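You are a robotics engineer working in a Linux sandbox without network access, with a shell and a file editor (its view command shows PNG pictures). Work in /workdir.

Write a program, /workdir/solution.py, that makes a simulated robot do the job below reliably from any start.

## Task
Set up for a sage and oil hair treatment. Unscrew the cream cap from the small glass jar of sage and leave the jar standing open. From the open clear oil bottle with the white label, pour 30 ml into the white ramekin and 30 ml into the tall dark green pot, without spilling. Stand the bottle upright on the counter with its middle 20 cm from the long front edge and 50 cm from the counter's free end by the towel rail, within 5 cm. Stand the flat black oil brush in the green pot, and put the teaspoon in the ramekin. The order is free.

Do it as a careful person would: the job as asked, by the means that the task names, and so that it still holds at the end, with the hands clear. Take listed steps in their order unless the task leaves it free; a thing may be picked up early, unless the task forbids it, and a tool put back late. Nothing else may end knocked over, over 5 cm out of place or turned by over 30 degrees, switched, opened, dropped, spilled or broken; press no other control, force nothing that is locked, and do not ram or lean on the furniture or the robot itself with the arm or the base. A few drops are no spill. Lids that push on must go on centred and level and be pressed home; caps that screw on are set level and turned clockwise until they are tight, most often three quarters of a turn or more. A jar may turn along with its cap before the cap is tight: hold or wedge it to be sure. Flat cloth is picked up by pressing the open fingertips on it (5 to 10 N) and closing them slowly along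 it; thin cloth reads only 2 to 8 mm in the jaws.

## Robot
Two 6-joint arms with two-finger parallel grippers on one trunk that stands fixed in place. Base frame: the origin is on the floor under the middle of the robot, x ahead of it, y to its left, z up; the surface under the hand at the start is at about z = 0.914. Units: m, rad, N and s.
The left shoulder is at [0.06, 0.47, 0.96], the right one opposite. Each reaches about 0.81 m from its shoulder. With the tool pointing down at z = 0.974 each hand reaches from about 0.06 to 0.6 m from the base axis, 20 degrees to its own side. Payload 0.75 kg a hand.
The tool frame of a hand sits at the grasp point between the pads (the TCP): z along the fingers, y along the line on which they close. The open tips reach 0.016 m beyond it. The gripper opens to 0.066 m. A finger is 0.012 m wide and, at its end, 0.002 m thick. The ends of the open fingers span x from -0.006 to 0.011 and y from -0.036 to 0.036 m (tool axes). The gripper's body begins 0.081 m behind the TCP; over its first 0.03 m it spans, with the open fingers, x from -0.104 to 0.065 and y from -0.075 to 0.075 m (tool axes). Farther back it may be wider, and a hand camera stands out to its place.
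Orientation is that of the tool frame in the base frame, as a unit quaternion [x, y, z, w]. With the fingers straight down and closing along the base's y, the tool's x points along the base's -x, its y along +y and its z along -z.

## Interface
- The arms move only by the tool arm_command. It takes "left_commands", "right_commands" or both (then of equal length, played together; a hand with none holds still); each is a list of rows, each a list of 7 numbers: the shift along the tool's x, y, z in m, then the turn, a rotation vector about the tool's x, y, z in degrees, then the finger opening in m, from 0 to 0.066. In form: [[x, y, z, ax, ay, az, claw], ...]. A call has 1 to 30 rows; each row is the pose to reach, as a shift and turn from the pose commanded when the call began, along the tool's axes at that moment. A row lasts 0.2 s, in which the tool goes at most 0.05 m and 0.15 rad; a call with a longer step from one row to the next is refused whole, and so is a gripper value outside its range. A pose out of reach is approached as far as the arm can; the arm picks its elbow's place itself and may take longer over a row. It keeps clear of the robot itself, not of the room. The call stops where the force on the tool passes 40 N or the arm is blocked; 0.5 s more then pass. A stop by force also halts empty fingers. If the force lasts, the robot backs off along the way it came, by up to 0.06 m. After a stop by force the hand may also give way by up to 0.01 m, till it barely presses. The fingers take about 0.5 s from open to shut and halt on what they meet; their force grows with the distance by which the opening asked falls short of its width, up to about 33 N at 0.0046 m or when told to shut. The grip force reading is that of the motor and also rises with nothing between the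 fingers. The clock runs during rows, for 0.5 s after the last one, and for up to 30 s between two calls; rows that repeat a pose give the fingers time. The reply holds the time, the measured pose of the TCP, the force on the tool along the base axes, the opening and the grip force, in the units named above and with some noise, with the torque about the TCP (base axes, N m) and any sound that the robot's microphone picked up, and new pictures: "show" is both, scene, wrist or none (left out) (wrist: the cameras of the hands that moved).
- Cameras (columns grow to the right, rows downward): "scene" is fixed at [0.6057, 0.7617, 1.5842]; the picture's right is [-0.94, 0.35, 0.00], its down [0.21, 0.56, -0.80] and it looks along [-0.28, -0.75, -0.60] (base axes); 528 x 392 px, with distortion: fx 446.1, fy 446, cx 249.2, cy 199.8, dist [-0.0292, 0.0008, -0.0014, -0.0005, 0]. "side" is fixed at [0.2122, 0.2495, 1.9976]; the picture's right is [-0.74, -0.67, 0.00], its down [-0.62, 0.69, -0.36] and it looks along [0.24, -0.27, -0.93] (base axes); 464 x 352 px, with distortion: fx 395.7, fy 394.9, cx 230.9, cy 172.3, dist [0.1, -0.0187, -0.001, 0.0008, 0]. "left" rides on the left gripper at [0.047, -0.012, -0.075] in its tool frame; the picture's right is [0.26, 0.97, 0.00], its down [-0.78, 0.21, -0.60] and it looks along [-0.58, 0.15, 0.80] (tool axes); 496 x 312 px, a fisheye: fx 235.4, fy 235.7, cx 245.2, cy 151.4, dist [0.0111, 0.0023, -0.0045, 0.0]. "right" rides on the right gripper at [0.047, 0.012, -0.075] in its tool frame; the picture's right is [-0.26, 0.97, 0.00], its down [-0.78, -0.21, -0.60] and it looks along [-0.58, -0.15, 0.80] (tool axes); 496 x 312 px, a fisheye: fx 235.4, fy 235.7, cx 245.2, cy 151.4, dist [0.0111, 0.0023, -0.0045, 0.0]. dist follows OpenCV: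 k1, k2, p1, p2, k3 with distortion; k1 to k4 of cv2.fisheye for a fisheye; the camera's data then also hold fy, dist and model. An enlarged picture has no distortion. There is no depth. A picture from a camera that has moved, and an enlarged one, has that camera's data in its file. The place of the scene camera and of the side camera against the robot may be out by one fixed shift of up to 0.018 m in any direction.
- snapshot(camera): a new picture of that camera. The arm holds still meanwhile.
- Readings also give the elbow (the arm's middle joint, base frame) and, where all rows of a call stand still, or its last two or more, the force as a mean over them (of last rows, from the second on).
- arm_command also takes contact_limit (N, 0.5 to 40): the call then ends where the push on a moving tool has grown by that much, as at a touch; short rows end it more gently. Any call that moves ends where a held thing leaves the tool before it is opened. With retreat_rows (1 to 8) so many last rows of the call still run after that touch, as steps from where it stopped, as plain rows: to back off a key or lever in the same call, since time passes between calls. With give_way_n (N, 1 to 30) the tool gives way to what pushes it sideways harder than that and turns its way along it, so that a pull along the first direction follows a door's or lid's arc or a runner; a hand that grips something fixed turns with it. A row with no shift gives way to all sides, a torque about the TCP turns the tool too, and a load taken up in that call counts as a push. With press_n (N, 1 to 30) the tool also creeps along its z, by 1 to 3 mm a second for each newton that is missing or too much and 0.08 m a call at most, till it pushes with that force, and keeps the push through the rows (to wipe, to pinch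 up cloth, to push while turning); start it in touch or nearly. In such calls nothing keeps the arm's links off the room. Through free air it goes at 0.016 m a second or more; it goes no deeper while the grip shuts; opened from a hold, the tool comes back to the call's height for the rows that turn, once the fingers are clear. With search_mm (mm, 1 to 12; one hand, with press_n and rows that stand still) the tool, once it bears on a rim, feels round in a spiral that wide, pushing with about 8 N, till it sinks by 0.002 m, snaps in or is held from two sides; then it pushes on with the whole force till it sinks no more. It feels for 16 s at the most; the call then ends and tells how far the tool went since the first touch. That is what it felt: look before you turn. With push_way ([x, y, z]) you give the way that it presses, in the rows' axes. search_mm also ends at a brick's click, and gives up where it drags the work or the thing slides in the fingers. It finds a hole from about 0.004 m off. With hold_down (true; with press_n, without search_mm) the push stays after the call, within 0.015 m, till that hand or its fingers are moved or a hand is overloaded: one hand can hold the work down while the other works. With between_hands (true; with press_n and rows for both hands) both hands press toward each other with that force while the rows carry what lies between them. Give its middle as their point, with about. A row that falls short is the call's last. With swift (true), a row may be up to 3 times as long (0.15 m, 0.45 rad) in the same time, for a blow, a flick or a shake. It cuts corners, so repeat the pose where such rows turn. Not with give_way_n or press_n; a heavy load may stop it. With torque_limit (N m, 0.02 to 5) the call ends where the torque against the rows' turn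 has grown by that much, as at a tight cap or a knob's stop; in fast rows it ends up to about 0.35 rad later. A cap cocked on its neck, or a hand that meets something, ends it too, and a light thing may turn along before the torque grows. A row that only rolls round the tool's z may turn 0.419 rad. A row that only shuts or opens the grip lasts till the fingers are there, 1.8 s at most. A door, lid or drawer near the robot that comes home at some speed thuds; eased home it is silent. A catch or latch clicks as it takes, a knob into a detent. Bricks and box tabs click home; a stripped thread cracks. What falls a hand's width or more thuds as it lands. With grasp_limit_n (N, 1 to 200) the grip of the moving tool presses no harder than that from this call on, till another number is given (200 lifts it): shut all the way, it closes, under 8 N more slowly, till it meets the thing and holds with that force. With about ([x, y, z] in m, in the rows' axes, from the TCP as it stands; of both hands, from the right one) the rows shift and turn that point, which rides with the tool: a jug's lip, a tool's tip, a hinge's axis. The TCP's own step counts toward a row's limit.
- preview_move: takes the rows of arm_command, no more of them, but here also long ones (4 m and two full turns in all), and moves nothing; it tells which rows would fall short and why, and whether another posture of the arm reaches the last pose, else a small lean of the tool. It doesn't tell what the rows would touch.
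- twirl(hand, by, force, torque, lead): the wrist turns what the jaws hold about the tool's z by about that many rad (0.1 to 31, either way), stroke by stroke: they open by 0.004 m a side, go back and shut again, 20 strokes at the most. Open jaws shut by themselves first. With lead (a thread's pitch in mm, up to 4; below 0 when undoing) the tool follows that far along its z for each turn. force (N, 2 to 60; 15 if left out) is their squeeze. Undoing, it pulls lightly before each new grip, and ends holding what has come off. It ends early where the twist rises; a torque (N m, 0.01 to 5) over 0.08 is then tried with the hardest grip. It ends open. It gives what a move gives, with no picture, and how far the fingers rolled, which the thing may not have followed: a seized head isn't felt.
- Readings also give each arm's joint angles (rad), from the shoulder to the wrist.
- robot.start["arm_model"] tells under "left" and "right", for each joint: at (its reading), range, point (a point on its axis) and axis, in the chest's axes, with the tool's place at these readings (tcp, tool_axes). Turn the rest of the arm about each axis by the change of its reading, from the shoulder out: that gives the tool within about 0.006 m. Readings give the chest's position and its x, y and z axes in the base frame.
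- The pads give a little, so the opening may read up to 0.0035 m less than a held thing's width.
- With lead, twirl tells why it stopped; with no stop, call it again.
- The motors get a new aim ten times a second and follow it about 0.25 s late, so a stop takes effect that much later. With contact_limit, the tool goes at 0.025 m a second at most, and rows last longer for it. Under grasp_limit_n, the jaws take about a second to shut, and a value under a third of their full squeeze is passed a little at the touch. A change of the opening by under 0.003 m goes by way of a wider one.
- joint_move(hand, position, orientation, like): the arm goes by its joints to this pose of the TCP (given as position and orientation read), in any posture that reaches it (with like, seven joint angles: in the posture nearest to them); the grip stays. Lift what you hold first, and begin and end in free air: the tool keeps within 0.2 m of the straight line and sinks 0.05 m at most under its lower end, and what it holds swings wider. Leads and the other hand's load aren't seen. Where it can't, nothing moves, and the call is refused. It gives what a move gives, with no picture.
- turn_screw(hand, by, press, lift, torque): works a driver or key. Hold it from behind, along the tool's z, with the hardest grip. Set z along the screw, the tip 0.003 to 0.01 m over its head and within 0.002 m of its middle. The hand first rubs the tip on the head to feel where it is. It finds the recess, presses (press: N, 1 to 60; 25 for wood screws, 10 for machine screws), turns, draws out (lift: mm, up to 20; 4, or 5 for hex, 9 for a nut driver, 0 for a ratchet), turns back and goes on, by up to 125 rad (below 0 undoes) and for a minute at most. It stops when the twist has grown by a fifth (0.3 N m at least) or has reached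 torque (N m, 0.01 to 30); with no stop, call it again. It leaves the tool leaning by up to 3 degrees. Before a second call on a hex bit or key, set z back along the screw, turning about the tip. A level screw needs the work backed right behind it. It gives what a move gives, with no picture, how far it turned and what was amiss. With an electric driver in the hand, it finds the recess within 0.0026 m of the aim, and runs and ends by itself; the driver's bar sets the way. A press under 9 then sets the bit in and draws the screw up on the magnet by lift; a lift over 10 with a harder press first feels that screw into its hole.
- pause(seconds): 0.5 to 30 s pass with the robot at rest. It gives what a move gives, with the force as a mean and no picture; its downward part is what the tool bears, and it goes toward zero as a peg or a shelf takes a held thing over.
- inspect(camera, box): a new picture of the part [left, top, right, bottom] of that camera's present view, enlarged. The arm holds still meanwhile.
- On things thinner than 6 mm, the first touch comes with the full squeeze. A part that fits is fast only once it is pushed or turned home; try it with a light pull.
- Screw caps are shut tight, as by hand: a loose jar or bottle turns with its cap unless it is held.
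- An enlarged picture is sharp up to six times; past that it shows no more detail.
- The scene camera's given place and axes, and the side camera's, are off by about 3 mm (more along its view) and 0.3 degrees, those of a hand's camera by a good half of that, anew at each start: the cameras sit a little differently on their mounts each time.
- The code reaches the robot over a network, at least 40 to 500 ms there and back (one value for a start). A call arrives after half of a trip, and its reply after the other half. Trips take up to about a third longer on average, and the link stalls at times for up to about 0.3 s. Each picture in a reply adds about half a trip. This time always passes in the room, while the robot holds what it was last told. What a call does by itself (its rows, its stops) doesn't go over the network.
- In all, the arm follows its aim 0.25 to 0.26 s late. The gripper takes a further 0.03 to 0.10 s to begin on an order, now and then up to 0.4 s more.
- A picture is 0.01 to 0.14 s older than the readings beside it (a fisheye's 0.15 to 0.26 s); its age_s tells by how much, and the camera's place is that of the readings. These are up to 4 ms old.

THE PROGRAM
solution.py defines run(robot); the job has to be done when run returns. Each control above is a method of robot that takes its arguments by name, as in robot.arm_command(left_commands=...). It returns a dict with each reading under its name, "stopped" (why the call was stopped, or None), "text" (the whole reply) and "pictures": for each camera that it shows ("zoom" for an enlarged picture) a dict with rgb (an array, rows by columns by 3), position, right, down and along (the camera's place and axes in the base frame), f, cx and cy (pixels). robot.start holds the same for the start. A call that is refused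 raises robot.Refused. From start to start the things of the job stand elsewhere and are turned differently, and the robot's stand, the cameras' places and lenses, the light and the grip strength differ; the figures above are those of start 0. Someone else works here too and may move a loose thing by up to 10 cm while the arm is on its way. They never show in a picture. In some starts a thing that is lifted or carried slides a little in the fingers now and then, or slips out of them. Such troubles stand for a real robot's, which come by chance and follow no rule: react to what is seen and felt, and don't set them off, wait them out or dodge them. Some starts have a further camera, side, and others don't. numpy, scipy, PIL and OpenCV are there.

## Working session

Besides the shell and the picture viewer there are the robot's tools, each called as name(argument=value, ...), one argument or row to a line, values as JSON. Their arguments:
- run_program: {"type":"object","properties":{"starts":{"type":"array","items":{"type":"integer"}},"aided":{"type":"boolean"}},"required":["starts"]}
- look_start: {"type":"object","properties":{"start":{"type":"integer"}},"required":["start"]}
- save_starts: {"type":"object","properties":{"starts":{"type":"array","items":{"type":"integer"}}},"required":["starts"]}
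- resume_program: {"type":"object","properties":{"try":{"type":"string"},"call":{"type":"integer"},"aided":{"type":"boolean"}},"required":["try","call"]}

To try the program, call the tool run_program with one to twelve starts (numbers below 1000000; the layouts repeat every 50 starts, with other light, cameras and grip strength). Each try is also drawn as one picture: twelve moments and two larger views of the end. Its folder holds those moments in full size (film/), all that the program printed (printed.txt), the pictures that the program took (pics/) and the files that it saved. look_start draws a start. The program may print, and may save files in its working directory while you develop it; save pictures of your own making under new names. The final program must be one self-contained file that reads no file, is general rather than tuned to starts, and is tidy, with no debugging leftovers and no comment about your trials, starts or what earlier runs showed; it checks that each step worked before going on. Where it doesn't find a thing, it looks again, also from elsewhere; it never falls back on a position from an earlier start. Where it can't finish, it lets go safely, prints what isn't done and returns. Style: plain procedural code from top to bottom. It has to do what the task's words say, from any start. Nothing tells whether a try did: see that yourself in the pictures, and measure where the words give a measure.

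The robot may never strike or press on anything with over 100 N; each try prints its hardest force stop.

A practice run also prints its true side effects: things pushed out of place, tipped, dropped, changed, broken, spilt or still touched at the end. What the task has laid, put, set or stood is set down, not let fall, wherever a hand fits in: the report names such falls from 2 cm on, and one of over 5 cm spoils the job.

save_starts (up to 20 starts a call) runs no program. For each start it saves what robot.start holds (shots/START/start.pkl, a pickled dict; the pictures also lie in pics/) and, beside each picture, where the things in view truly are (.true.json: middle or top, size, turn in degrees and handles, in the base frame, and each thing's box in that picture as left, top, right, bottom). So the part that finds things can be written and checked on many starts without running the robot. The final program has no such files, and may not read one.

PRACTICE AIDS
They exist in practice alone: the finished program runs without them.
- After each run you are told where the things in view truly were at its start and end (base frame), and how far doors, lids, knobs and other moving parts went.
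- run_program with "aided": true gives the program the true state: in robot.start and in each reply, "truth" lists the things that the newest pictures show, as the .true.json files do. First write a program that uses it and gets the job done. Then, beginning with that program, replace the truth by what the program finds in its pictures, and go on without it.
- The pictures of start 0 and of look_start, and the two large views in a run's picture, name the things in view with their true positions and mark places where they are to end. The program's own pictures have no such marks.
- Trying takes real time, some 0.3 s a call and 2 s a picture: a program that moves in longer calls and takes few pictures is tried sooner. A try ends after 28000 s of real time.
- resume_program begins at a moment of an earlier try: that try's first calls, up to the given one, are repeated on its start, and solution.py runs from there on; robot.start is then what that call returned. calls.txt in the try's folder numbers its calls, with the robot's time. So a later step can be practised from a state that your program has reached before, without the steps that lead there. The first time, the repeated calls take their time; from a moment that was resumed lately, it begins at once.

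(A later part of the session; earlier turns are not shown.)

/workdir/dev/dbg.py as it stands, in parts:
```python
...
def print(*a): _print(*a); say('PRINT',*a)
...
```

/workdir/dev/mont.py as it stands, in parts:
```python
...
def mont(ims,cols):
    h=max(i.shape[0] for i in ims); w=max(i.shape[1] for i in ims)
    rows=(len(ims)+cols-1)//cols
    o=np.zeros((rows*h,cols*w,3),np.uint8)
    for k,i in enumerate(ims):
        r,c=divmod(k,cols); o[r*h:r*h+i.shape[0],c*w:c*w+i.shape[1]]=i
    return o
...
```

```bash
cd /workdir && sed -n 1,420p src/g_task.py
```

```text
# ---------------------------------------------------------------- picking up and putting down

OPENING = {"bottle": OPEN, "jar": OPEN, "open jar": OPEN, "cap": OPEN, "brush": 0.034, "spoon": 0.03}
BACK_OFF = shift(0, 0, np.array([-0.07, -0.035, 0.0]))
CIRCLE = np.arange(24) * np.pi / 12


def handle_grasps(places):
    """Tool poses, in a flat thing's frame, with the fingertips on the counter at these places along its handle."""
    x, yaw, lean = combos(places, [0, np.pi], rad(np.arange(-48, 49, 12)))
    poses = shift(x, 0, 0.006 * np.abs(np.sin(lean)) - 0.001) @ aim(yaw, np.pi / 2 + lean) @ shift(0, 0, -0.016)
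    return poses, 40 * np.abs(x - places[0]) + 0.3 * yaw + 2.5 * lean ** 2


# For each thing: tool poses in its frame, and their costs.
GRASPS = {
    "bottle": (np.r_[shift(0, 0, 0.05) @ aim(np.arange(36) * np.pi / 18, rad(22)) @ shift(0, 0, 0.006),
                     shift(0, 0, 0.078) @ aim(CIRCLE, rad(45)) @ shift(0, 0, 0.003)], np.repeat([0, 4], [36, 24])),
    "jar": (shift(0, 0, 0.093) @ aim(*combos(CIRCLE, rad([80, 65, 50]))), 0),
    "open jar": (shift(0, 0, 0.078) @ aim(*combos(CIRCLE, rad([80, 65, 50]))), 0),
    "spoon": handle_grasps((-0.04, -0.054, -0.02, 0.005)),
    "brush": handle_grasps((-0.04, -0.06, -0.085, -0.005, 0.03)),
}


def reach(hand, plan, look, claw=None):
    """Goes to the start of the plan's cheapest option and looks, until what it sees leaves that option the best."""
    look_over()
    for looks in range(8):
        cost, q = plan()
        miss = np.nan_to_num(inv(tool_pose(hand)) @ tool_pose(hand, q[:, 0]) - np.eye(4), nan=1)
        here = (norm(miss[:, :3, 3], axis=1) < 0.018) & (norm(miss[:, :3, :3], axis=(1, 2)) < 0.2) & (looks > 0)
        best = (cost - 1.5 * looks * here).argmin()
        if np.isinf(cost[best]):
            raise GiveUp(f"the {hand} hand has no room or reach")
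        if here[best]:
            return best, q[best]
        travel(hand, q[best, 0], claw)
        look()
    raise GiveUp("the things keep moving")


def rate_grasps(hand, name, poses, grasps, way_in=BACK_OFF):
    """The cost of each grasp (last axis) of the thing at each of the poses, and the postures."""
    tools = poses[..., None, :, :] @ grasps
    runs = np.concatenate([tools.reshape(-1, 1, 4, 4) @ way_in, shift(0, 0, 0.03) @ tools.reshape(-1, 1, 4, 4)], 1)
    cost, q = rate(hand, runs, OPENING[name], None, (name, "counter"))
    return cost.reshape(tools.shape[:-2]), q


def grasp(hand, name, grasps, extra=lambda: 0, way_in=BACK_OFF):
    """Shuts the fingers on the thing with the best of the grasps. Gives the thing's pose in the tool frame."""
    def plan():
        cost, q = rate_grasps(hand, name, S.place[name], grasps, way_in)
        return cost + extra(), q

    best, _ = reach(hand, plan, lambda: look_at(name, hand), OPENING[name])
    target = S.place[name] @ grasps[best]
    glide(hand, target @ way_in[0], tolerance=0.005)
    glide(hand, target @ shift(0, 0, -0.018 if name in FLAT else -0.04))
    look_at(name, hand)
    moved = (S.place[name] @ grasps[best] - target)[:3, 3]
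    if norm(moved) > 0.012:
        raise GiveUp(f"the {name} has been moved")
    target = shift(moved) @ target
    if name in FLAT:
        touch_down(hand, target)
    else:
        glide(hand, target @ shift(0, 0, -0.03), rounds=2)
        glide(hand, target, step=0.004, tolerance=0.003, rounds=1)
    short = (inv(tool_pose(hand)) @ target)[:3, 3] * [1, 0, 1]
    if not 0.5 * WIDTH[name] < fingers(hand, 0) < WIDTH[name] + 0.006:
        raise GiveUp(f"the fingers missed the {name}")
    return shift(short) @ inv(target) @ S.place[name]


def lift(hand):
    glide(hand, shift(0, 0, 0.03) @ tool_pose(hand), step=0.005, tolerance=0.005)
    look_in_hand(hand)


def pick(hand, name, suits=lambda grips: 0):
    """Picks the thing up and lifts it a little. suits gives the cost of going on with each pose in the tool frame."""
    grasps, awkward = GRASPS[name]
    S.held[hand] = (name, grasp(hand, name, grasps, lambda: awkward + suits(inv(grasps))))
    S.origin.setdefault(name, S.place.pop(name))
    lift(hand)


def pick_cost(hand, name, poses, suits=lambda grips: 0):
    grasps, awkward = GRASPS[name]
    extra = awkward + suits(inv(grasps)) + np.zeros(len(grasps))
    usable = extra < 20
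    return (rate_grasps(hand, name, poses, grasps[usable])[0] + extra[usable]).min(-1, initial=np.inf)


def rate_put(hand, load, targets, rise=0.03, touch=("counter",)):
    """The cost of lowering the load to each target from above and of drawing the open hand back."""
    tools = (targets @ inv(load[1]))[:, None]
    cost, q = rate_postures(hand, shift(0, 0, np.array([rise, rise / 2, 0])) @ tools, WIDTH[load[0]], load, touch)
    usable = np.isfinite(cost).any(0)
    cost[:, usable] += rate_postures(hand, tools[usable] @ BACK_OFF[::-1], OPENING[load[0]], None, touch)[0]
    return cheaper(cost / 2, q)


def hover(hand, options, rise=0.03, into=None):
    """Brings the load over the best of the targets that options() gives with their costs. Gives the tool's pose for it."""
    def plan():
        targets, extra = options()
        cost, q = rate_put(hand, S.held[hand], targets, rise, ("counter", into))
        return cost + extra, q

    def look():
        picture = look_in_hand(hand)
        if into is None:
            look_over()
        else:
            check_place(into, [picture])

    best, _ = reach(hand, plan, look)
    target = options()[0][best] @ inv(S.held[hand][1])
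    glide(hand, shift(0, 0, rise) @ target)
    return target


def let_go(hand, claw):
    """Opens the fingers and draws them straight back, as far as the arm allows."""
    fingers(hand, claw)
    for distance in (0.07, 0.05, 0.03):
        pose = tool_pose(hand) @ shift(0, 0, -distance)
        if within_limits(nearest(postures(hand, pose), joints(hand)), rad(1)):
            glide(hand, pose, tolerance=0.01)
            return


def release(hand):
    name, grip = S.held.pop(hand)
    pose = tool_pose(hand) @ grip
    if name in ROUND:
        pose = shift(*pose[:2, 3], COUNTER) @ spin(2, np.arctan2(pose[1, 0], pose[0, 0]))
    S.place[name] = pose
    let_go(hand, OPENING[name])


def put_down(hand, options):
    touch_down(hand, hover(hand, options))
    release(hand)


def standing_on(spots):
    """Poses of a thing on each of the spots, turned every way."""
    return (shift(spots)[:, None] @ spin(2, CIRCLE)).reshape(-1, 4, 4)


def set_aside(hand, taker=None, suits=lambda grips: 0):
    """Sets the held thing down on a free spot close by; with a taker, so that this hand can pick it up well."""
    name = S.held[hand][0]
    x, y = combos(S.edge + np.arange(0.06, 0.26, 0.03), S.end - np.arange(0.08, 0.9, 0.03))
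    spots = np.stack([x, y, np.full(len(x), COUNTER)], -1)
    spots = spots[room_clearance(spots[:, None] + 0.005 * UP, np.zeros(1), {"counter": 1}) > 0.035]
    if "jar" in S.origin:
        way_back = np.linspace(S.origin["jar"], S.place.get("open jar", S.origin["jar"]), 10)[:, :3, 3]
        spots = spots[norm(spots[:, None] - way_back, axis=-1).min(1) > 0.08]
    far = norm(spots - tool_pose(hand)[:3, 3], axis=1)
    for user in {hand, taker or hand}:
        far += 10 * np.maximum(0, norm(spots - SHOULDER[user], axis=1) - (0.55 if name in FLAT else 0.66))
    found, costs = np.zeros((0, 4, 4)), np.zeros(0)
    for batch in np.array_split(np.argsort(far), 5):
        targets, cost = standing_on(spots[batch]), np.repeat(far[batch], len(CIRCLE))
        putting = rate_put(hand, S.held[hand], targets)[0]
        usable = (putting < 8) & (apply(targets, body_balls(name)[:, :3])[..., 0].min(1) > S.edge + 0.02)
        if taker and usable.any():
            cost[usable] += np.minimum(pick_cost(taker, name, targets[usable], suits), 30)
        found, costs = np.r_[found, targets[usable]], np.r_[costs, cost[usable]]
        if (cost + putting)[usable].min(initial=np.inf) < 3:
            break
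    best = np.argsort(costs)[:150]
    if not np.isfinite(costs).any():
        raise GiveUp(f"there is no room to set the {name} down")
    put_down(hand, lambda: (found[best], costs[best]))


def fetch(hand, name, suits=lambda grips: 0):
    """Gets the thing into this hand in a way that suits, if need be by setting it down elsewhere first."""
    for _ in range(6):
        if S.held:
            holder = next(iter(S.held))
            if holder == hand and np.min(suits(S.held[hand][1][None])) < 9:
                return
            set_aside(holder, hand, suits)
            if holder != hand:
                park(holder)
            continue
        need(name)
        cost = {taker: pick_cost(taker, name, S.place[name]) for taker in HANDS}
        if pick_cost(hand, name, S.place[name], suits) < min(cost.values()) + np.min(suits(inv(GRASPS[name][0]))) + 4:
            pick(hand, name, suits)
        else:
            pick(min(HANDS, key=lambda taker: cost[taker] + (taker != hand)), name)
    raise GiveUp(f"the {name} cannot be taken as needed")


# ---------------------------------------------------------------- the oil

PORTION, SHORTFALL = 30.0, 1.5
SPOUT = np.array([(0, 0, BOTTLE_TOP + 0.008)])


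def pouring_cost(grips):
    """The fingers should be nearly level, and their camera see the label's marks and, through its gap, the oil."""
    angle, unfit = np.degrees(window_angle(grips)), (grips[..., 2, 2] < -0.55) | by_neck(grips)
    return 30 * unfit + S.label_known * np.interp(angle, [12, 20, 32, 45, 55, 75, 85, 92, 96], [11, 6, 3, 0.6, 0, 0, 1.5, 6, 11])


def roll_for(tool, grip, tilt, side):
    """The roll of the wrist, to this side, that gives the bottle the tilt."""
    up, axis = tool[..., 2, :3], grip[:3, 2]
    along, across = up[..., :2] @ axis[:2], up[..., 1] * axis[0] - up[..., 0] * axis[1]
    swing = np.arccos(np.clip((np.cos(tilt) - up[..., 2] * axis[2]) / np.hypot(along, across), -1, 1))
    return np.arctan2(across, along) + side * swing


def pour_options(hand, name, grip, tilt):
    """Places beside the vessel from which a roll of the wrist alone brings the bottle's mouth over it.

    Each option comes in with the bottle upright (postures 0 and 1), levels the fingers (2) and rolls. The more level
    they are, the less the bottle's tilt changes if it swings between them.
    """
    turn, side, lift, back = combos(rad(np.arange(-70, 71, 10)), [-1, 1], [0.0, 0.01, 0.02, 0.03], rad([0, 6, 11, 16]))
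    vessel = S.place[name][:3, 3]
    ahead = inv(grip)[:3, 2]
    upright, level = [spin(2, heading(hand, vessel) + turn) @ spin(1, -pitch) @ spin(2, -np.arctan2(ahead[1], ahead[0]))
                      @ inv(grip) for pitch in (0 * back, back)]
    roll = roll_for(level, grip, tilt, side)
    lip = apply(level @ spin(2, roll) @ grip, SPOUT)[:, 0]
    upright[:, :3, 3] = level[:, :3, 3] = level[:, :3, 3] + vessel + np.outer(HEIGHT[name] + 0.036 + lift, UP) - lip
    runs = np.concatenate([upright[:, None] @ shift(0, 0, np.array([-0.06, 0.0])),
                           level[:, None] @ spin(2, np.outer(roll, np.linspace(0, 1.03, 7)))], 1)
    cost, q = rate(hand, runs, WIDTH["bottle"], ("bottle", grip))
    return cost + 100 * lift + 30 * level[:, 2, 2] ** 2, q


def pouring_hand(name):
    """The hand that pours into the vessel with the most ease; the one that has the bottle keeps it if it can."""
    def cost(hand):
        grip = S.held[hand][1] if hand in S.held and pouring_cost(S.held[hand][1]) < 9 else inv(GRASPS["bottle"][0][0])
        tilt = tilt_for(PORTION) if S.oil else rad(86)
        return pour_options(hand, name, grip, tilt)[0].min() + 3 * (hand != next(iter(S.held), "right"))

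    return min(HANDS, key=cost)


def mouth_miss(hand, name, side):
    """How far from the vessel's middle a roll of the wrist would bring the oil down."""
    tool, grip = tool_pose(hand), S.held[hand][1]
    tipped = tool @ spin(2, roll_for(tool, grip, tilt_for(10), side)) @ grip
    return norm((apply(tipped, SPOUT)[0] - S.place[name][:3, 3])[:2])


def tip(hand, amount, side):
    """Rolls the bottle over until about this amount has run out, and back. Gives its tilt and the time it had it.

    If the jaws tell that the bottle shifts on the way, it goes back at once and gives neither.
    """
    start, gap = joints(hand)[5], S.reply[hand + "_finger_gap"]
    for short, speed in ((rad(9), 35), (0, 9)):
        roll_to(hand, joints(hand)[5] + roll_for(tool_pose(hand), S.held[hand][1], tilt_for(amount) - short, side), speed)
        if abs(S.reply[hand + "_finger_gap"] - gap) > 0.00035:
            roll_to(hand, start)
            return None, None
    tilt, times = np.arccos((tool_pose(hand) @ S.held[hand][1])[2, 2]), np.arange(0.5, 8, 0.1)
    seconds = times[np.abs(outflow(tilt + S.tilt_error, times) - amount).argmin()]
    call("pause", seconds=float(seconds))
    roll_to(hand, start)
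    return tilt, seconds


def gauge(hand, upright, least, most):
    """Takes the tool to the pose that has the bottle upright, lets the oil come to rest and reads how much is left."""
    glide(hand, upright, tolerance=0.004)
    call("pause", seconds=2.0)
    read_oil(hand, look_in_hand(hand), least, most)


def pour_some(hand, name, amount, side, upright):
    """Pours about this amount, reads from the level how much it was and learns from that."""
    S.filling, before = name, S.oil
    tilt, seconds = tip(hand, amount, side)
    if tilt is None:
        gauge(hand, upright, before - amount - 8, before + 3)
        return
    errors = S.tilt_error + rad(np.linspace(-2, 2, 201))
    amounts = outflow(tilt + errors, seconds)
    gauge(hand, upright, before - amounts[-1] - 2, before - amounts[0] + 2)
    gone = before - S.oil
    S.tilt_error = errors[np.argmin(((amounts - gone) / (0.8 + 0.08 * gone)) ** 2 + ((errors - errors[100]) / rad(0.3)) ** 2)]


def pour(name):
    """Pours the portion in ever smaller goes."""
    def look():
        check_place(name, [look_in_hand(hand)])

    if S.poured[name] > PORTION - SHORTFALL:
        return
    need(name)
    hand = pouring_hand(name)
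    fetch(hand, "bottle", pouring_cost)
    side = None
    for _ in range(16):
        missing = PORTION - S.poured[name]
        if side is None or mouth_miss(hand, name, side) > 0.008:
            tilt = tilt_for(missing) if S.oil else rad(86)
            _, q = reach(hand, lambda: pour_options(hand, name, S.held[hand][1], tilt), look)
            side, (upright, level) = np.sign(q[-1, 5] - q[2, 5]), tool_pose(hand, q[1:3])
            gauge(hand, upright, *((S.oil - (35 if S.filling else 6), S.oil + 6) if S.oil else (95, 145)))
        else:
            pour_some(hand, name, 0.6 * (missing + 1), side, upright)
        if S.poured[name] > PORTION - SHORTFALL:
            return
        glide(hand, level, tolerance=0.002)
        look()
    raise GiveUp("the oil does not run as it should")


def bottle_goal():
    return np.array([S.edge + 0.2, S.end - 0.5, COUNTER])


def near_goal(goal, turns):
    """Poses of a thing at and round its goal, turned by these angles, and their costs."""
    x, y, turn = combos(np.arange(-2, 3) * 0.0125, np.arange(-2, 3) * 0.0125, turns)
    off = np.hypot(x, y)
    return (shift(x, y, 0) @ goal @ spin(2, turn))[off < 0.03], (off[off < 0.03] / 0.012) ** 2


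def stand_bottle():
    targets, cost = near_goal(shift(bottle_goal()), CIRCLE)
    for _ in range(3):
        if "bottle" in S.place:
            check_place("bottle")
            if norm(S.place["bottle"][:3, 3] - bottle_goal()) < 0.037:
                return
        hand = next(iter(S.held), "right")
        if hand == "left" and (rate_put(hand, S.held[hand], targets)[0] + cost).min() > 5:
            hand = "right"
        fetch(hand, "bottle")
        put_down(hand, lambda: (targets, cost))
        park(hand)
    raise GiveUp("the bottle does not stay at its place")


# ---------------------------------------------------------------- the spoon and the brush

def spoon_targets():
    """The bowl on the ramekin's floor near the far wall and the handle just over the rim, with each pose's cost."""
    yaw, roll = combos(np.arange(18) * np.pi / 9, rad([0, -20, 20, -38, 38, -55, 55]))
    bowl = shift(S.place["ramekin"][:3, 3]) @ spin(2, yaw) @ shift(0.008, 0, 0.024)
    return bowl @ spin(1, rad(30)) @ spin(0, roll) @ shift(-0.046, 0, -0.009), 2.5 * roll ** 2


def brush_targets():
    """The bristles on the pot's floor and the handle leaning toward the rim, with each pose's cost."""
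    yaw, lean = combos(np.arange(24) * np.pi / 12, [1, -1])
    foot = shift(S.place["pot"][:3, 3]) @ spin(2, yaw) @ shift(0.007 * lean, 0, 0.012)
    return foot @ spin(1, np.pi / 2 - lean * rad(11)) @ shift(-0.1, 0, -0.004), 0.3 * (lean < 0)


def put_costs(hand, name, targets, rise=0.03, into=None):
    """The function that gives, for poses of the thing in the tool frame, the cost of putting it on the best target."""
    poses, extra = targets
    touch = ("counter", into, name)
    return lambda grips: (np.array([(rate_put(hand, (name, grip), poses, rise, touch)[0] + extra).min() for grip in grips])
                          + (name == "brush") * sight_cost(grips))


def enters_pot(hand, pose):
    """Tells whether the brush's bristles are seen over the pot's opening, and again inside it after a first dip."""
    for dip in (0.0, 0.035):
        glide(hand, shift(0, 0, -dip) @ pose, step=0.006, tolerance=0.003)
        seen = see_bristles(hand, hand_picture(hand))
        end = apply(tool_pose(hand) @ S.held[hand][1], [(BRUSH_END, 0, 0.005)])[0]
        if not seen or norm((end - S.place["pot"][:3, 3])[:2]) > 0.016 + 0.2 * dip:
            glide(hand, pose, tolerance=0.005)
            return False
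    return True


def put_into(hand, vessel, targets, rise):
    for _ in range(3):
        target = hover(hand, targets, rise, vessel)
        if vessel != "pot" or enters_pot(hand, shift(0, 0, rise) @ target):
            break
    else:
        raise GiveUp("the brush does not find the pot's opening")
    glide(hand, shift(0, 0, 0.012) @ target, rounds=3)
    glide(hand, target, step=0.004, rounds=0)
    pressed = tool_pose(hand)[2, 3] - target[2, 3] - 0.003
    if pressed > 0.002:
        glide(hand, shift(0, 0, pressed) @ tool_pose(hand), rounds=0)
    release(hand)


def stow(name, vessel, targets, rise):
    """Puts the spoon in the ramekin or the brush in the pot. If it is nowhere on the counter, it may be in there."""
    need(vessel)
    if name not in S.stowed and (name in S.place or search(name)):
        suits = {hand: put_costs(hand, name, targets(), rise, vessel) for hand in HANDS}
        hand = min(HANDS, key=lambda hand: min(pick_cost(hand, name, S.place[name], suits[hand]),
                                               5 + suits[hand](inv(GRASPS[name][0])).min()))
        fetch(hand, name, suits[hand])
        put_into(hand, vessel, targets, rise)
        S.stowed.add(name)
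        park(hand)
    pictures = close_ups(S.place[vessel])
    track(vessel, pictures)
    pose, clearness = leaning_in(name, vessel, pictures)
    if clearness < LEANING_CLEAR[name] + 0.18:
```

```bash
cd /workdir && head -c 1500 runs/030_start616/calls.txt; echo; cat dev/dbg.py; cat dev/mem.py
```

```text
1 0.1 s inspect
2 0.3 s inspect
3 0.5 s inspect
4 0.7 s inspect
5 0.9 s inspect
6 1.0 s inspect
7 4.7 s arm_command
8 4.8 s snapshot
9 10.0 s arm_command
10 10.1 s snapshot
11 14.7 s arm_command
12 14.8 s snapshot
13 20.0 s arm_command
14 20.1 s snapshot
15 27.0 s arm_command
16 29.2 s arm_command
17 29.4 s snapshot
18 32.5 s arm_command
19 32.6 s snapshot
20 37.7 s arm_command
21 40.5 s arm_command
22 40.6 s snapshot
23 45.5 s arm_command
24 45.6 s snapshot
25 50.1 s arm_command
26 50.2 s snapshot
27 55.5 s arm_command
28 55.6 s snapshot
29 62.4 s arm_command
30 64.7 s arm_command
31 64.8 s snapshot
32 67.9 s arm_command
33 68.0 s snapshot
34 73.1 s arm_command
35 73.5 s snapshot
36 73.7 s snapshot
37 77.0 s snapshot
38 77.1 s snapshot
39 83.0 s arm_command
40 83.8 s arm_command
41 83.9 s snapshot
42 85.5 s arm_command
43 87.2 s arm_command
44 88.0 s arm_command
45 88.1 s snapshot
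46 90.2 s arm_command
47 91.0 s arm_command
48 93.4 s arm_command
49 94.2 s arm_command
50 95.5 s arm_command
51 98.2 s arm_command
52 99.0 s arm_command
53 99.3 s snapshot
54 101.7 s snapshot
55 101.9 s snapshot
56 102.3 s inspect
57 102.5 s inspect
58 108.0 s arm_command
59 108.1 s snapshot
60 108.3 s snapshot
61 108.5 s snapshot
62 109.7 s arm_command
63 111.8 s arm_command
64 112.6 s arm_command
65 113.4 s arm_command
66 114.2 s arm_command
67 115.0 s arm_command
68 115.9 s arm_command
69 116.8 s arm_command
70 118.0 s arm_command
71 120.6 s arm_command
72 120.8 s snapshot
73 121.0 s snapshot
7


# ======== debugging layer (not part of the final program)
import pickle, time as _time, sys as _sys, copy as _copy, os as _os
LOG=[]; TXT=[]; PICS=[]; TRUTH={}; CKPT={}
TN={'jar':'sage jar','open jar':'sage jar','bottle':'coconut oil bottle','ramekin':'oil dish','pot':'brush pot','brush':'oil brush','spoon':'teaspoon','cap':'spice jar lid'}
def say(*a):
    TXT.append(f"[{len(LOG)} p{len(PICS)-1} t{S.reply['clock']:.0f}] "+' '.join(np.array2string(x,precision=4,suppress_small=True,max_line_width=200) if isinstance(x,np.ndarray) else (f'{x:.3g}' if isinstance(x,(float,np.floating)) else str(x)) for x in a))
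_print=print
def print(*a): _print(*a); say('PRINT',*a)
_call=call
def call(control,**arguments):
    t0=_time.time(); r=_call(control,**arguments)
    LOG.append(dict(control=control,args=arguments,r={k:v for k,v in r.items() if k!='pictures'},wall=_time.time()-t0))
    if control not in('snapshot','inspect'):
        ex=[l for l in r['text'].split('\n') if l.strip() and not l.startswith(('left_','right_','chest','clock','stops so far')) and 'allow' not in l]
        if ex: say('REPLY',control,' | '.join(ex)[:400])
    if r.get('truth'): TRUTH.update({t['name']:t for t in r['truth']})
    return r
def state(): return _copy.deepcopy({k:v for k,v in vars(S).items() if k not in('robot','map','fixed','sightings','reply','troubles')})
def bare(p): return {k:v for k,v in p.items() if k not in('colours','plain','even','free','wood')}
def keep(p):
    if p is not None:
        p['n']=len(LOG); p['i']=len(PICS); p['S']=dict(state(),reply={k:v for k,v in S.reply.items() if k not in('pictures','truth','text','arm_model')}); p['truth']=dict(TRUTH)
        f=_sys._getframe(2); p['why']=[]
        while f and f.f_code.co_name!='run': p['why'].append(f.f_code.co_name); f=f.f_back
        PICS.append(p)
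        if len(PICS)>24:
            PICS[-24]=bare(PICS[-24])
    return p
_hp=hand_picture; _reg=register; _fp=fixed_picture
def hand_picture(hand): return keep(_hp(hand))
def fixed_picture(camera,points=None): return keep(_fp(camera,points))
def register(picture,search=False):
    a=picture['pose']; m=_reg(picture,search); j=untwist(inv(a)@picture['pose'])
    say('  reg',picture.get('camera'),round(m[0],2),int(m[1]),(j[:3]*1000).round(1),np.degrees(j[3:]).round(1)); return m
def off(name,pose):
    t=TRUTH.get(TN[name])
    if not t: return ''
    c=apply(pose,[[0,0,{'brush':.004,'spoon':.007,'jar':.047}.get(name,HEIGHT.get(name,0)/2)]])[0]
    return f"true{((c-t['centre'])*1000).round().astype(int).tolist()} yaw{np.degrees(wrap(np.arctan2(pose[1,0],pose[0,0])-rad(t['yaw']))):.0f} tilt{np.degrees(np.arccos(np.clip(pose[2,2],-1,1))):.0f}/{t.get('tilt')}"
def wrapped(name,after):
    f=globals()[name]
    def g(*a,**k):
        before=state(); r=f(*a,**k); after(before,r,*a,**k); return r
    globals()[name]=g
def delta(a,b): j=untwist(inv(a)@b); return f"d{(j[:3]*1000).round(1).tolist()} r{np.degrees(j[3:]).round(1).tolist()}"
_fit=fit
def fit(name,views,*a,**k):
    r=_fit(name,views,*a,**k)
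    if _sys._getframe(3).f_code.co_name not in('look_over','g') or _sys._getframe(1).f_code.co_name!='refit': say('   fit',name,[p.get('i') for p,_ in views][:3],r[1],r[2],delta(np.eye(4),r[0]))
    return r
wrapped('look_at',lambda b,r,name,hand: say('look_at',name,hand,delta(b['place'][name],S.place[name]),off(name,S.place[name])))
wrapped('look_in_hand',lambda b,r,hand: say('in_hand',hand,S.held[hand][0],delta(b['held'][hand][1],S.held[hand][1]),'gap',S.reply[hand+'_finger_gap'],off(S.held[hand][0],tool_pose(hand)@S.held[hand][1])))
wrapped('look_over',lambda b,r: [say('look_over MOVED',n,delta(b['place'][n],S.place[n]),off(n,S.place[n])) for n in S.place if n in b['place'] and not np.allclose(b['place'][n],S.place[n])])
wrapped('look_again',lambda b,r: say('LOOK AGAIN MOVED',[n+' '+delta(b['place'][n],S.place[n])+off(n,S.place[n]) for n in S.place if n not in S.stowed]))
wrapped('search',lambda b,r,n: say('SEARCH',n,r and off(n,S.place[n])))
wrapped('survey',lambda b,r: say('survey',list(S.fixed),S.edge,S.end,(np.array([S.edge+.135,S.end-.78])-TRUTH['counter front']['top'][:2]).round(3) if TRUTH else '',[n+' '+off(n,p) for n,p in S.place.items()],[np.degrees(S.error[h][:6]).round(1) for h in HANDS]))
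wrapped('oil_level',lambda b,r,p,pose,low,high: say('LEVEL',r,low,high,'window',np.degrees(window_angle(inv(p['pose']@inv(p['mount']))@pose))))
wrapped('tip',lambda b,r,hand,amount,side: say('TIP',hand,amount,f'{np.degrees(tilt_for(amount)):.2f} {np.degrees(r[0] or 0):.2f}',r[1] or 'SHIFTED' ,'miss',mouth_miss(hand,S.filling,side)*1e3,np.degrees(joints(hand)).round(1)))
wrapped('pour_some',lambda b,r,hand,name,amount,side,u: say('POURED',name,f"want {amount:.1f} got {b['oil']-S.oil:.1f} sum {S.poured[name]:.1f} left {S.oil:.1f} e {np.degrees(S.tilt_error):.2f}"))
wrapped('fingers',lambda b,r,hand,claw: say('fingers',hand,claw,r,'z',tool_pose(hand)[2,3]-COUNTER,'F',np.array(S.reply[hand+'_contact_force'])))
wrapped('glide',lambda b,r,hand,pose,**k: say(' glide',hand,r,((tool_pose(hand)[:3,3]-pose[:3,3])*1000).round(1)) if k.get('rounds') in (0,1,4) else None)
wrapped('reach',lambda b,r,hand,*a: say('reach',hand,np.degrees(r[1][[0,-1]]).round().astype(int).tolist()))
wrapped('check_place',lambda b,r,name,*a: say('check_place',name,delta(b['place'][name],S.place[name]),off(name,S.place[name])))
wrapped('roll_to',lambda b,r,hand,a,*k: say(' roll',hand,np.degrees([a,joints(hand)[5]]).round(1),[(tool_pose(h)[:3,3]*1e3).round().astype(int).tolist() for h in HANDS],S.reply[hand+'_finger_gap']) if _sys._getframe(2).f_code.co_name=='unscrew' else None)
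wrapped('fit_label',lambda b,r,p,pose,e: say('   fit label',r[1],r[2]*1e3,delta(pose,r[0])))
wrapped('see_bristles',lambda b,r,hand,p: say('BRISTLES',r,delta(b['held'][hand][1],S.held[hand][1]),off('brush',tool_pose(hand)@S.held[hand][1]),'end',((apply(tool_pose(hand)@S.held[hand][1],[(.1,0,.005)])[0]-S.place['pot'][:3,3])*1e3).round()))
wrapped('leaning_in',lambda b,r,name,v,p: say('LEAN',name,r[1],len(p)))
_attempt=attempt
def attempt(text,step,*a,**kw):
    import traceback
    if not text.startswith('find'): say('=====',text); CKPT[len(LOG)]=dict(state(),sightings=_copy.deepcopy(S.sightings),text=text)
    if any(k in text for k in SKIP): return False
    def logged(*a):
        try: step(*a)
        except GiveUp: raise
        except Exception: TXT.append(traceback.format_exc()); raise
    try: return _attempt(text,logged,*a,**kw)
    except Exception:
        TXT.append(traceback.format_exc()); _print(traceback.format_exc()[-500:])
        try: recover()
        except Exception: TXT.append(traceback.format_exc())
    finally: open('trace.txt','w').write('\n'.join(TXT)+'\n')
_run=run
def run(robot):
    import traceback
    TRUTH.update({t['name']:t for t in robot.start.get('truth',[])})
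    if NO_SIDE(robot): robot.start['pictures'].pop('side',None)
    t0=_time.time()
    try: _run(robot)
    except Exception:
        TXT.append(traceback.format_exc()); _print(traceback.format_exc()[-600:])
    TXT.append(f'real {_time.time()-t0:.0f} cpu {_time.process_time():.0f} poured {S.poured}')
    def packed(p): p=bare(p); p['rgb']=cv2.imencode('.png',p['rgb'])[1]; return p
    for k in range(0,len(PICS),25): pickle.dump([packed(p) for p in PICS[k:k+25]],open(f'p{k//25:02d}.pkl','wb'))
    pickle.dump(dict(start=robot.start,log=LOG,ckpt=CKPT,S=dict(state(),sightings=S.sightings,fixed={c:bare(p) for c,p in S.fixed.items()}),map={c:v[:2] for c,v in getattr(S,'map',{}).items()}),open('log.pkl','wb'))
    open('trace.txt','w').write('\n'.join(TXT)+'\n')
SKIP=()
def NO_SIDE(robot): return int(abs(robot.start['pictures']['scene']['position'][0])*1e4)%3==0
# mem.py run : replays a logged run through the plain program and reports where memory peaks
import sys,glob,pickle,resource,tracemalloc,time,os,types,numpy as np,cv2
run=sys.argv[1]
if not os.path.exists(f'/tmp/replay_{run}.pkl'):
    d=pickle.load(open(f'/workdir/runs/{run}/log.pkl','rb')); P={}
    for f in sorted(glob.glob(f'/workdir/runs/{run}/p[0-9]*.pkl')):
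        for p in pickle.load(open(f,'rb')): P[p['n']-1]={k:v for k,v in p.items() if k not in('pose','mount','S','truth','why','held','n','i','camera')}
    with open(f'/tmp/replay_{run}.pkl','wb') as f:
        pickle.dump(d['start'],f); pickle.dump('side' in d['S']['fixed'],f)
        for k,l in enumerate(d['log']): l['r'].pop('truth',None); pickle.dump((l,P.get(k)),f)
    print('cached; run again'); sys.exit()
F=open(f'/tmp/replay_{run}.pkl','rb'); start=pickle.load(F)
if not pickle.load(F): start['pictures'].pop('side',None)
def peak(): return resource.getrusage(0).ru_maxrss/1e3
class Stop(BaseException): pass
class Robot:
    Refused=type('Refused',(Exception,),{}); n=0; worst=0
    def __getattr__(s,c):
        def f(**a):
            try: l,p=pickle.load(F)
            except EOFError: raise Stop('log ended')
            s.n+=1
            if l['control']!=c: raise Stop(f'diverged at {s.n}: {c} for {l["control"]}')
            for k in a:
                if 'commands' in k:
                    if np.shape(a[k])!=np.shape(l['args'].get(k)): raise Stop(f'diverged at {s.n}: rows')
                    s.worst=max(s.worst,np.abs(np.array(a[k])-l['args'][k])[:,:3].max())
            r=dict(l['r'])
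            if p: r['pictures']={('zoom' if c=='inspect' else a['camera']):dict(p,rgb=cv2.imdecode(p['rgb'],1))}
            return r
        return f
robot=Robot(); robot.start=start
G={}
for f in sorted(glob.glob((sys.argv[2] if len(sys.argv)>2 else '/workdir/src')+'/[a-y]_*.py')): exec(compile(open(f).read(),f,'exec'),G)
print('after imports %.0f MB'%rss())
TOP={}; stack=[]
if os.environ.get('TRACE'):
    tracemalloc.start()
    def wrap(n,f):
        def g(*a,**k):
            now,pk=tracemalloc.get_traced_memory()
            if stack: stack[-1][1]=max(stack[-1][1],pk)
            stack.append([now,now]); tracemalloc.reset_peak()
            try: return f(*a,**k)
            finally:
                b,m=stack.pop(); m=max(m,tracemalloc.get_traced_memory()[1])
                if stack: stack[-1][1]=max(stack[-1][1],m)
                if m-b>TOP.get(n,(0,0))[0]: TOP[n]=(m-b,b)
        return g
    for n,f in list(G.items()):
        if isinstance(f,types.FunctionType) and f.__globals__ is G and n not in('spin','shift','apply','combos','wrap','links','joints','twist','untwist','true_links','tool_pose'): G[n]=wrap(n,f)
t=time.process_time()
try: G['run'](robot)
except Stop as e: print(e)
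print('calls',robot.n,'largest row difference %.2g'%robot.worst,'rss %.0f peak %.0f MB, cpu %.0f s'%(rss(),peak(),time.process_time()-t))
for n,(m,b) in sorted(TOP.items(),key=lambda x:-x[1][0])[:32]: print('  %-18s +%.0f MB on %.0f'%(n,m/1e6,b/1e6))
```

```bash
cd /workdir && cat dev/mont.py; python3 - <<'EOF'
import glob,cv2,sys,numpy as np
sys.path.insert(0,'dev')
from mont import mont
run='runs/030_start616'
calls=[l.split() for l in open(run+'/calls.txt')]
ims=[]
for i,c in enumerate(calls[:-1]):
    if c[3]=='pause' and calls[i+1][3]=='snapshot':
        n=int(calls[i+1][0])
        f=[g for g in glob.glob(f'{run}/pics/{n:03d}_*.png')]
        print(n,c[1],f)
        if f:
            im=cv2.imread(f[0]); cv2.putText(im,f'{n} t{c[1]} {f[0].split("_")[-1][:-4]}',(4,20),0,.7,(255,255,255),2); ims.append(im)
cv2.imwrite('v/a.png',mont(ims,4))
EOF
```

```text
import pickle,sys,numpy as np,cv2
def mont(ims,cols):
    h=max(i.shape[0] for i in ims); w=max(i.shape[1] for i in ims)
    rows=(len(ims)+cols-1)//cols
    o=np.zeros((rows*h,cols*w,3),np.uint8)
    for k,i in enumerate(ims):
        r,c=divmod(k,cols); o[r*h:r*h+i.shape[0],c*w:c*w+i.shape[1]]=i
    return o
if __name__=='__main__':
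    cam=sys.argv[1]; ss=[int(a) for a in sys.argv[3:]]
    ims=[]
    for s in ss:
        st=pickle.load(open(f'shots/{s}/start.pkl','rb'))
        im=st['pictures'][cam]['rgb'][:,:,::-1].copy()
        cv2.putText(im,str(s),(5,20),0,0.7,(255,0,255),2)
        ims.append(im)
    cv2.imwrite(sys.argv[2],mont(ims,3))
95 151.3 []
108 171.0 []
121 191.6 []
135 212.2 ['runs/030_start616/pics/135_zoom.png']
153 234.9 []
165 255.2 ['runs/030_start616/pics/165_zoom.png']
175 266.9 []
193 291.4 []
205 310.2 []
222 334.4 []
238 356.8 []
252 378.1 []
263 394.7 ['runs/030_start616/pics/263_zoom.png']
357 498.7 []
453 636.6 ['runs/030_start616/pics/453_side.png']
468 660.0 ['runs/030_start616/pics/468_scene.png']
483 682.0 ['runs/030_start616/pics/483_scene.png']
494 699.1 []
926 1253.5 []
987 1313.0 []
```

View /workdir/v/a.png

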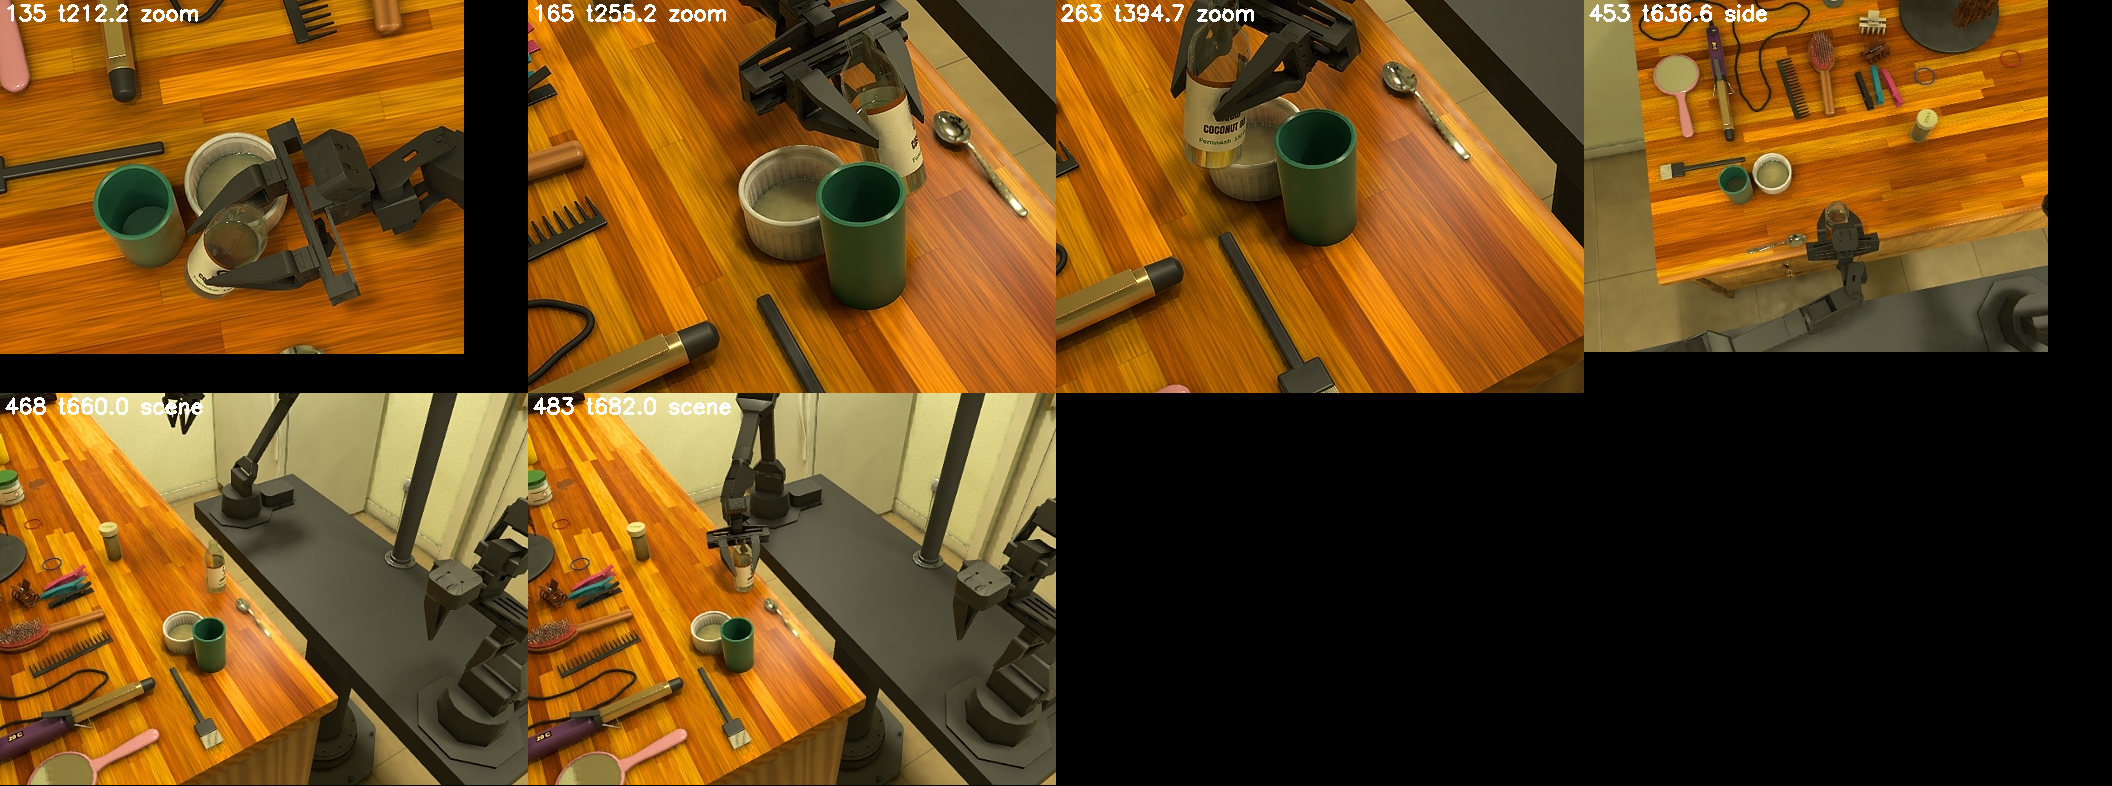

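```bash
cd /workdir && cat runs/030_start616/pics/135_zoom.json | head -c 600; echo; python3 - <<'EOF'
import glob,cv2,sys,numpy as np,os
sys.path.insert(0,'dev')
from mont import mont
run='runs/030_start616'
calls=[l.split() for l in open(run+'/calls.txt')]
shots=[int(c[0]) for c in calls if c[3] in('snapshot','inspect')]
files=sorted([f for f in glob.glob(run+'/pics/*.png') if not os.path.basename(f).startswith('000')],key=lambda f:int(os.path.basename(f).split('_')[0]))
print(len(shots),len(files))
F=dict(zip(shots,files))
ims=[]
for i,c in enumerate(calls[:-1]):
    if c[3]=='pause' and calls[i+1][3]=='snapshot':
        n=int(calls[i+1][0]); f=F[n]
        im=cv2.imread(f); cv2.putText(im,f'{n} t{c[1]} {os.path.basename(f)[:-4]}',(4,20),0,.7,(255,255,255),2); ims.append(im)
cv2.imwrite('v/a.png',mont(ims,4))
EOF
```

```text
{"position": [0.1221, 0.0048, 2.0075], "right": [-0.1954, -0.9807, 0.0], "down": [-0.9273, 0.1848, -0.3256], "along": [0.3194, -0.0636, -0.9455], "f": 1253.0, "cx": 348.6, "cy": 183.2, "age_s": 0.032}
419 419
```

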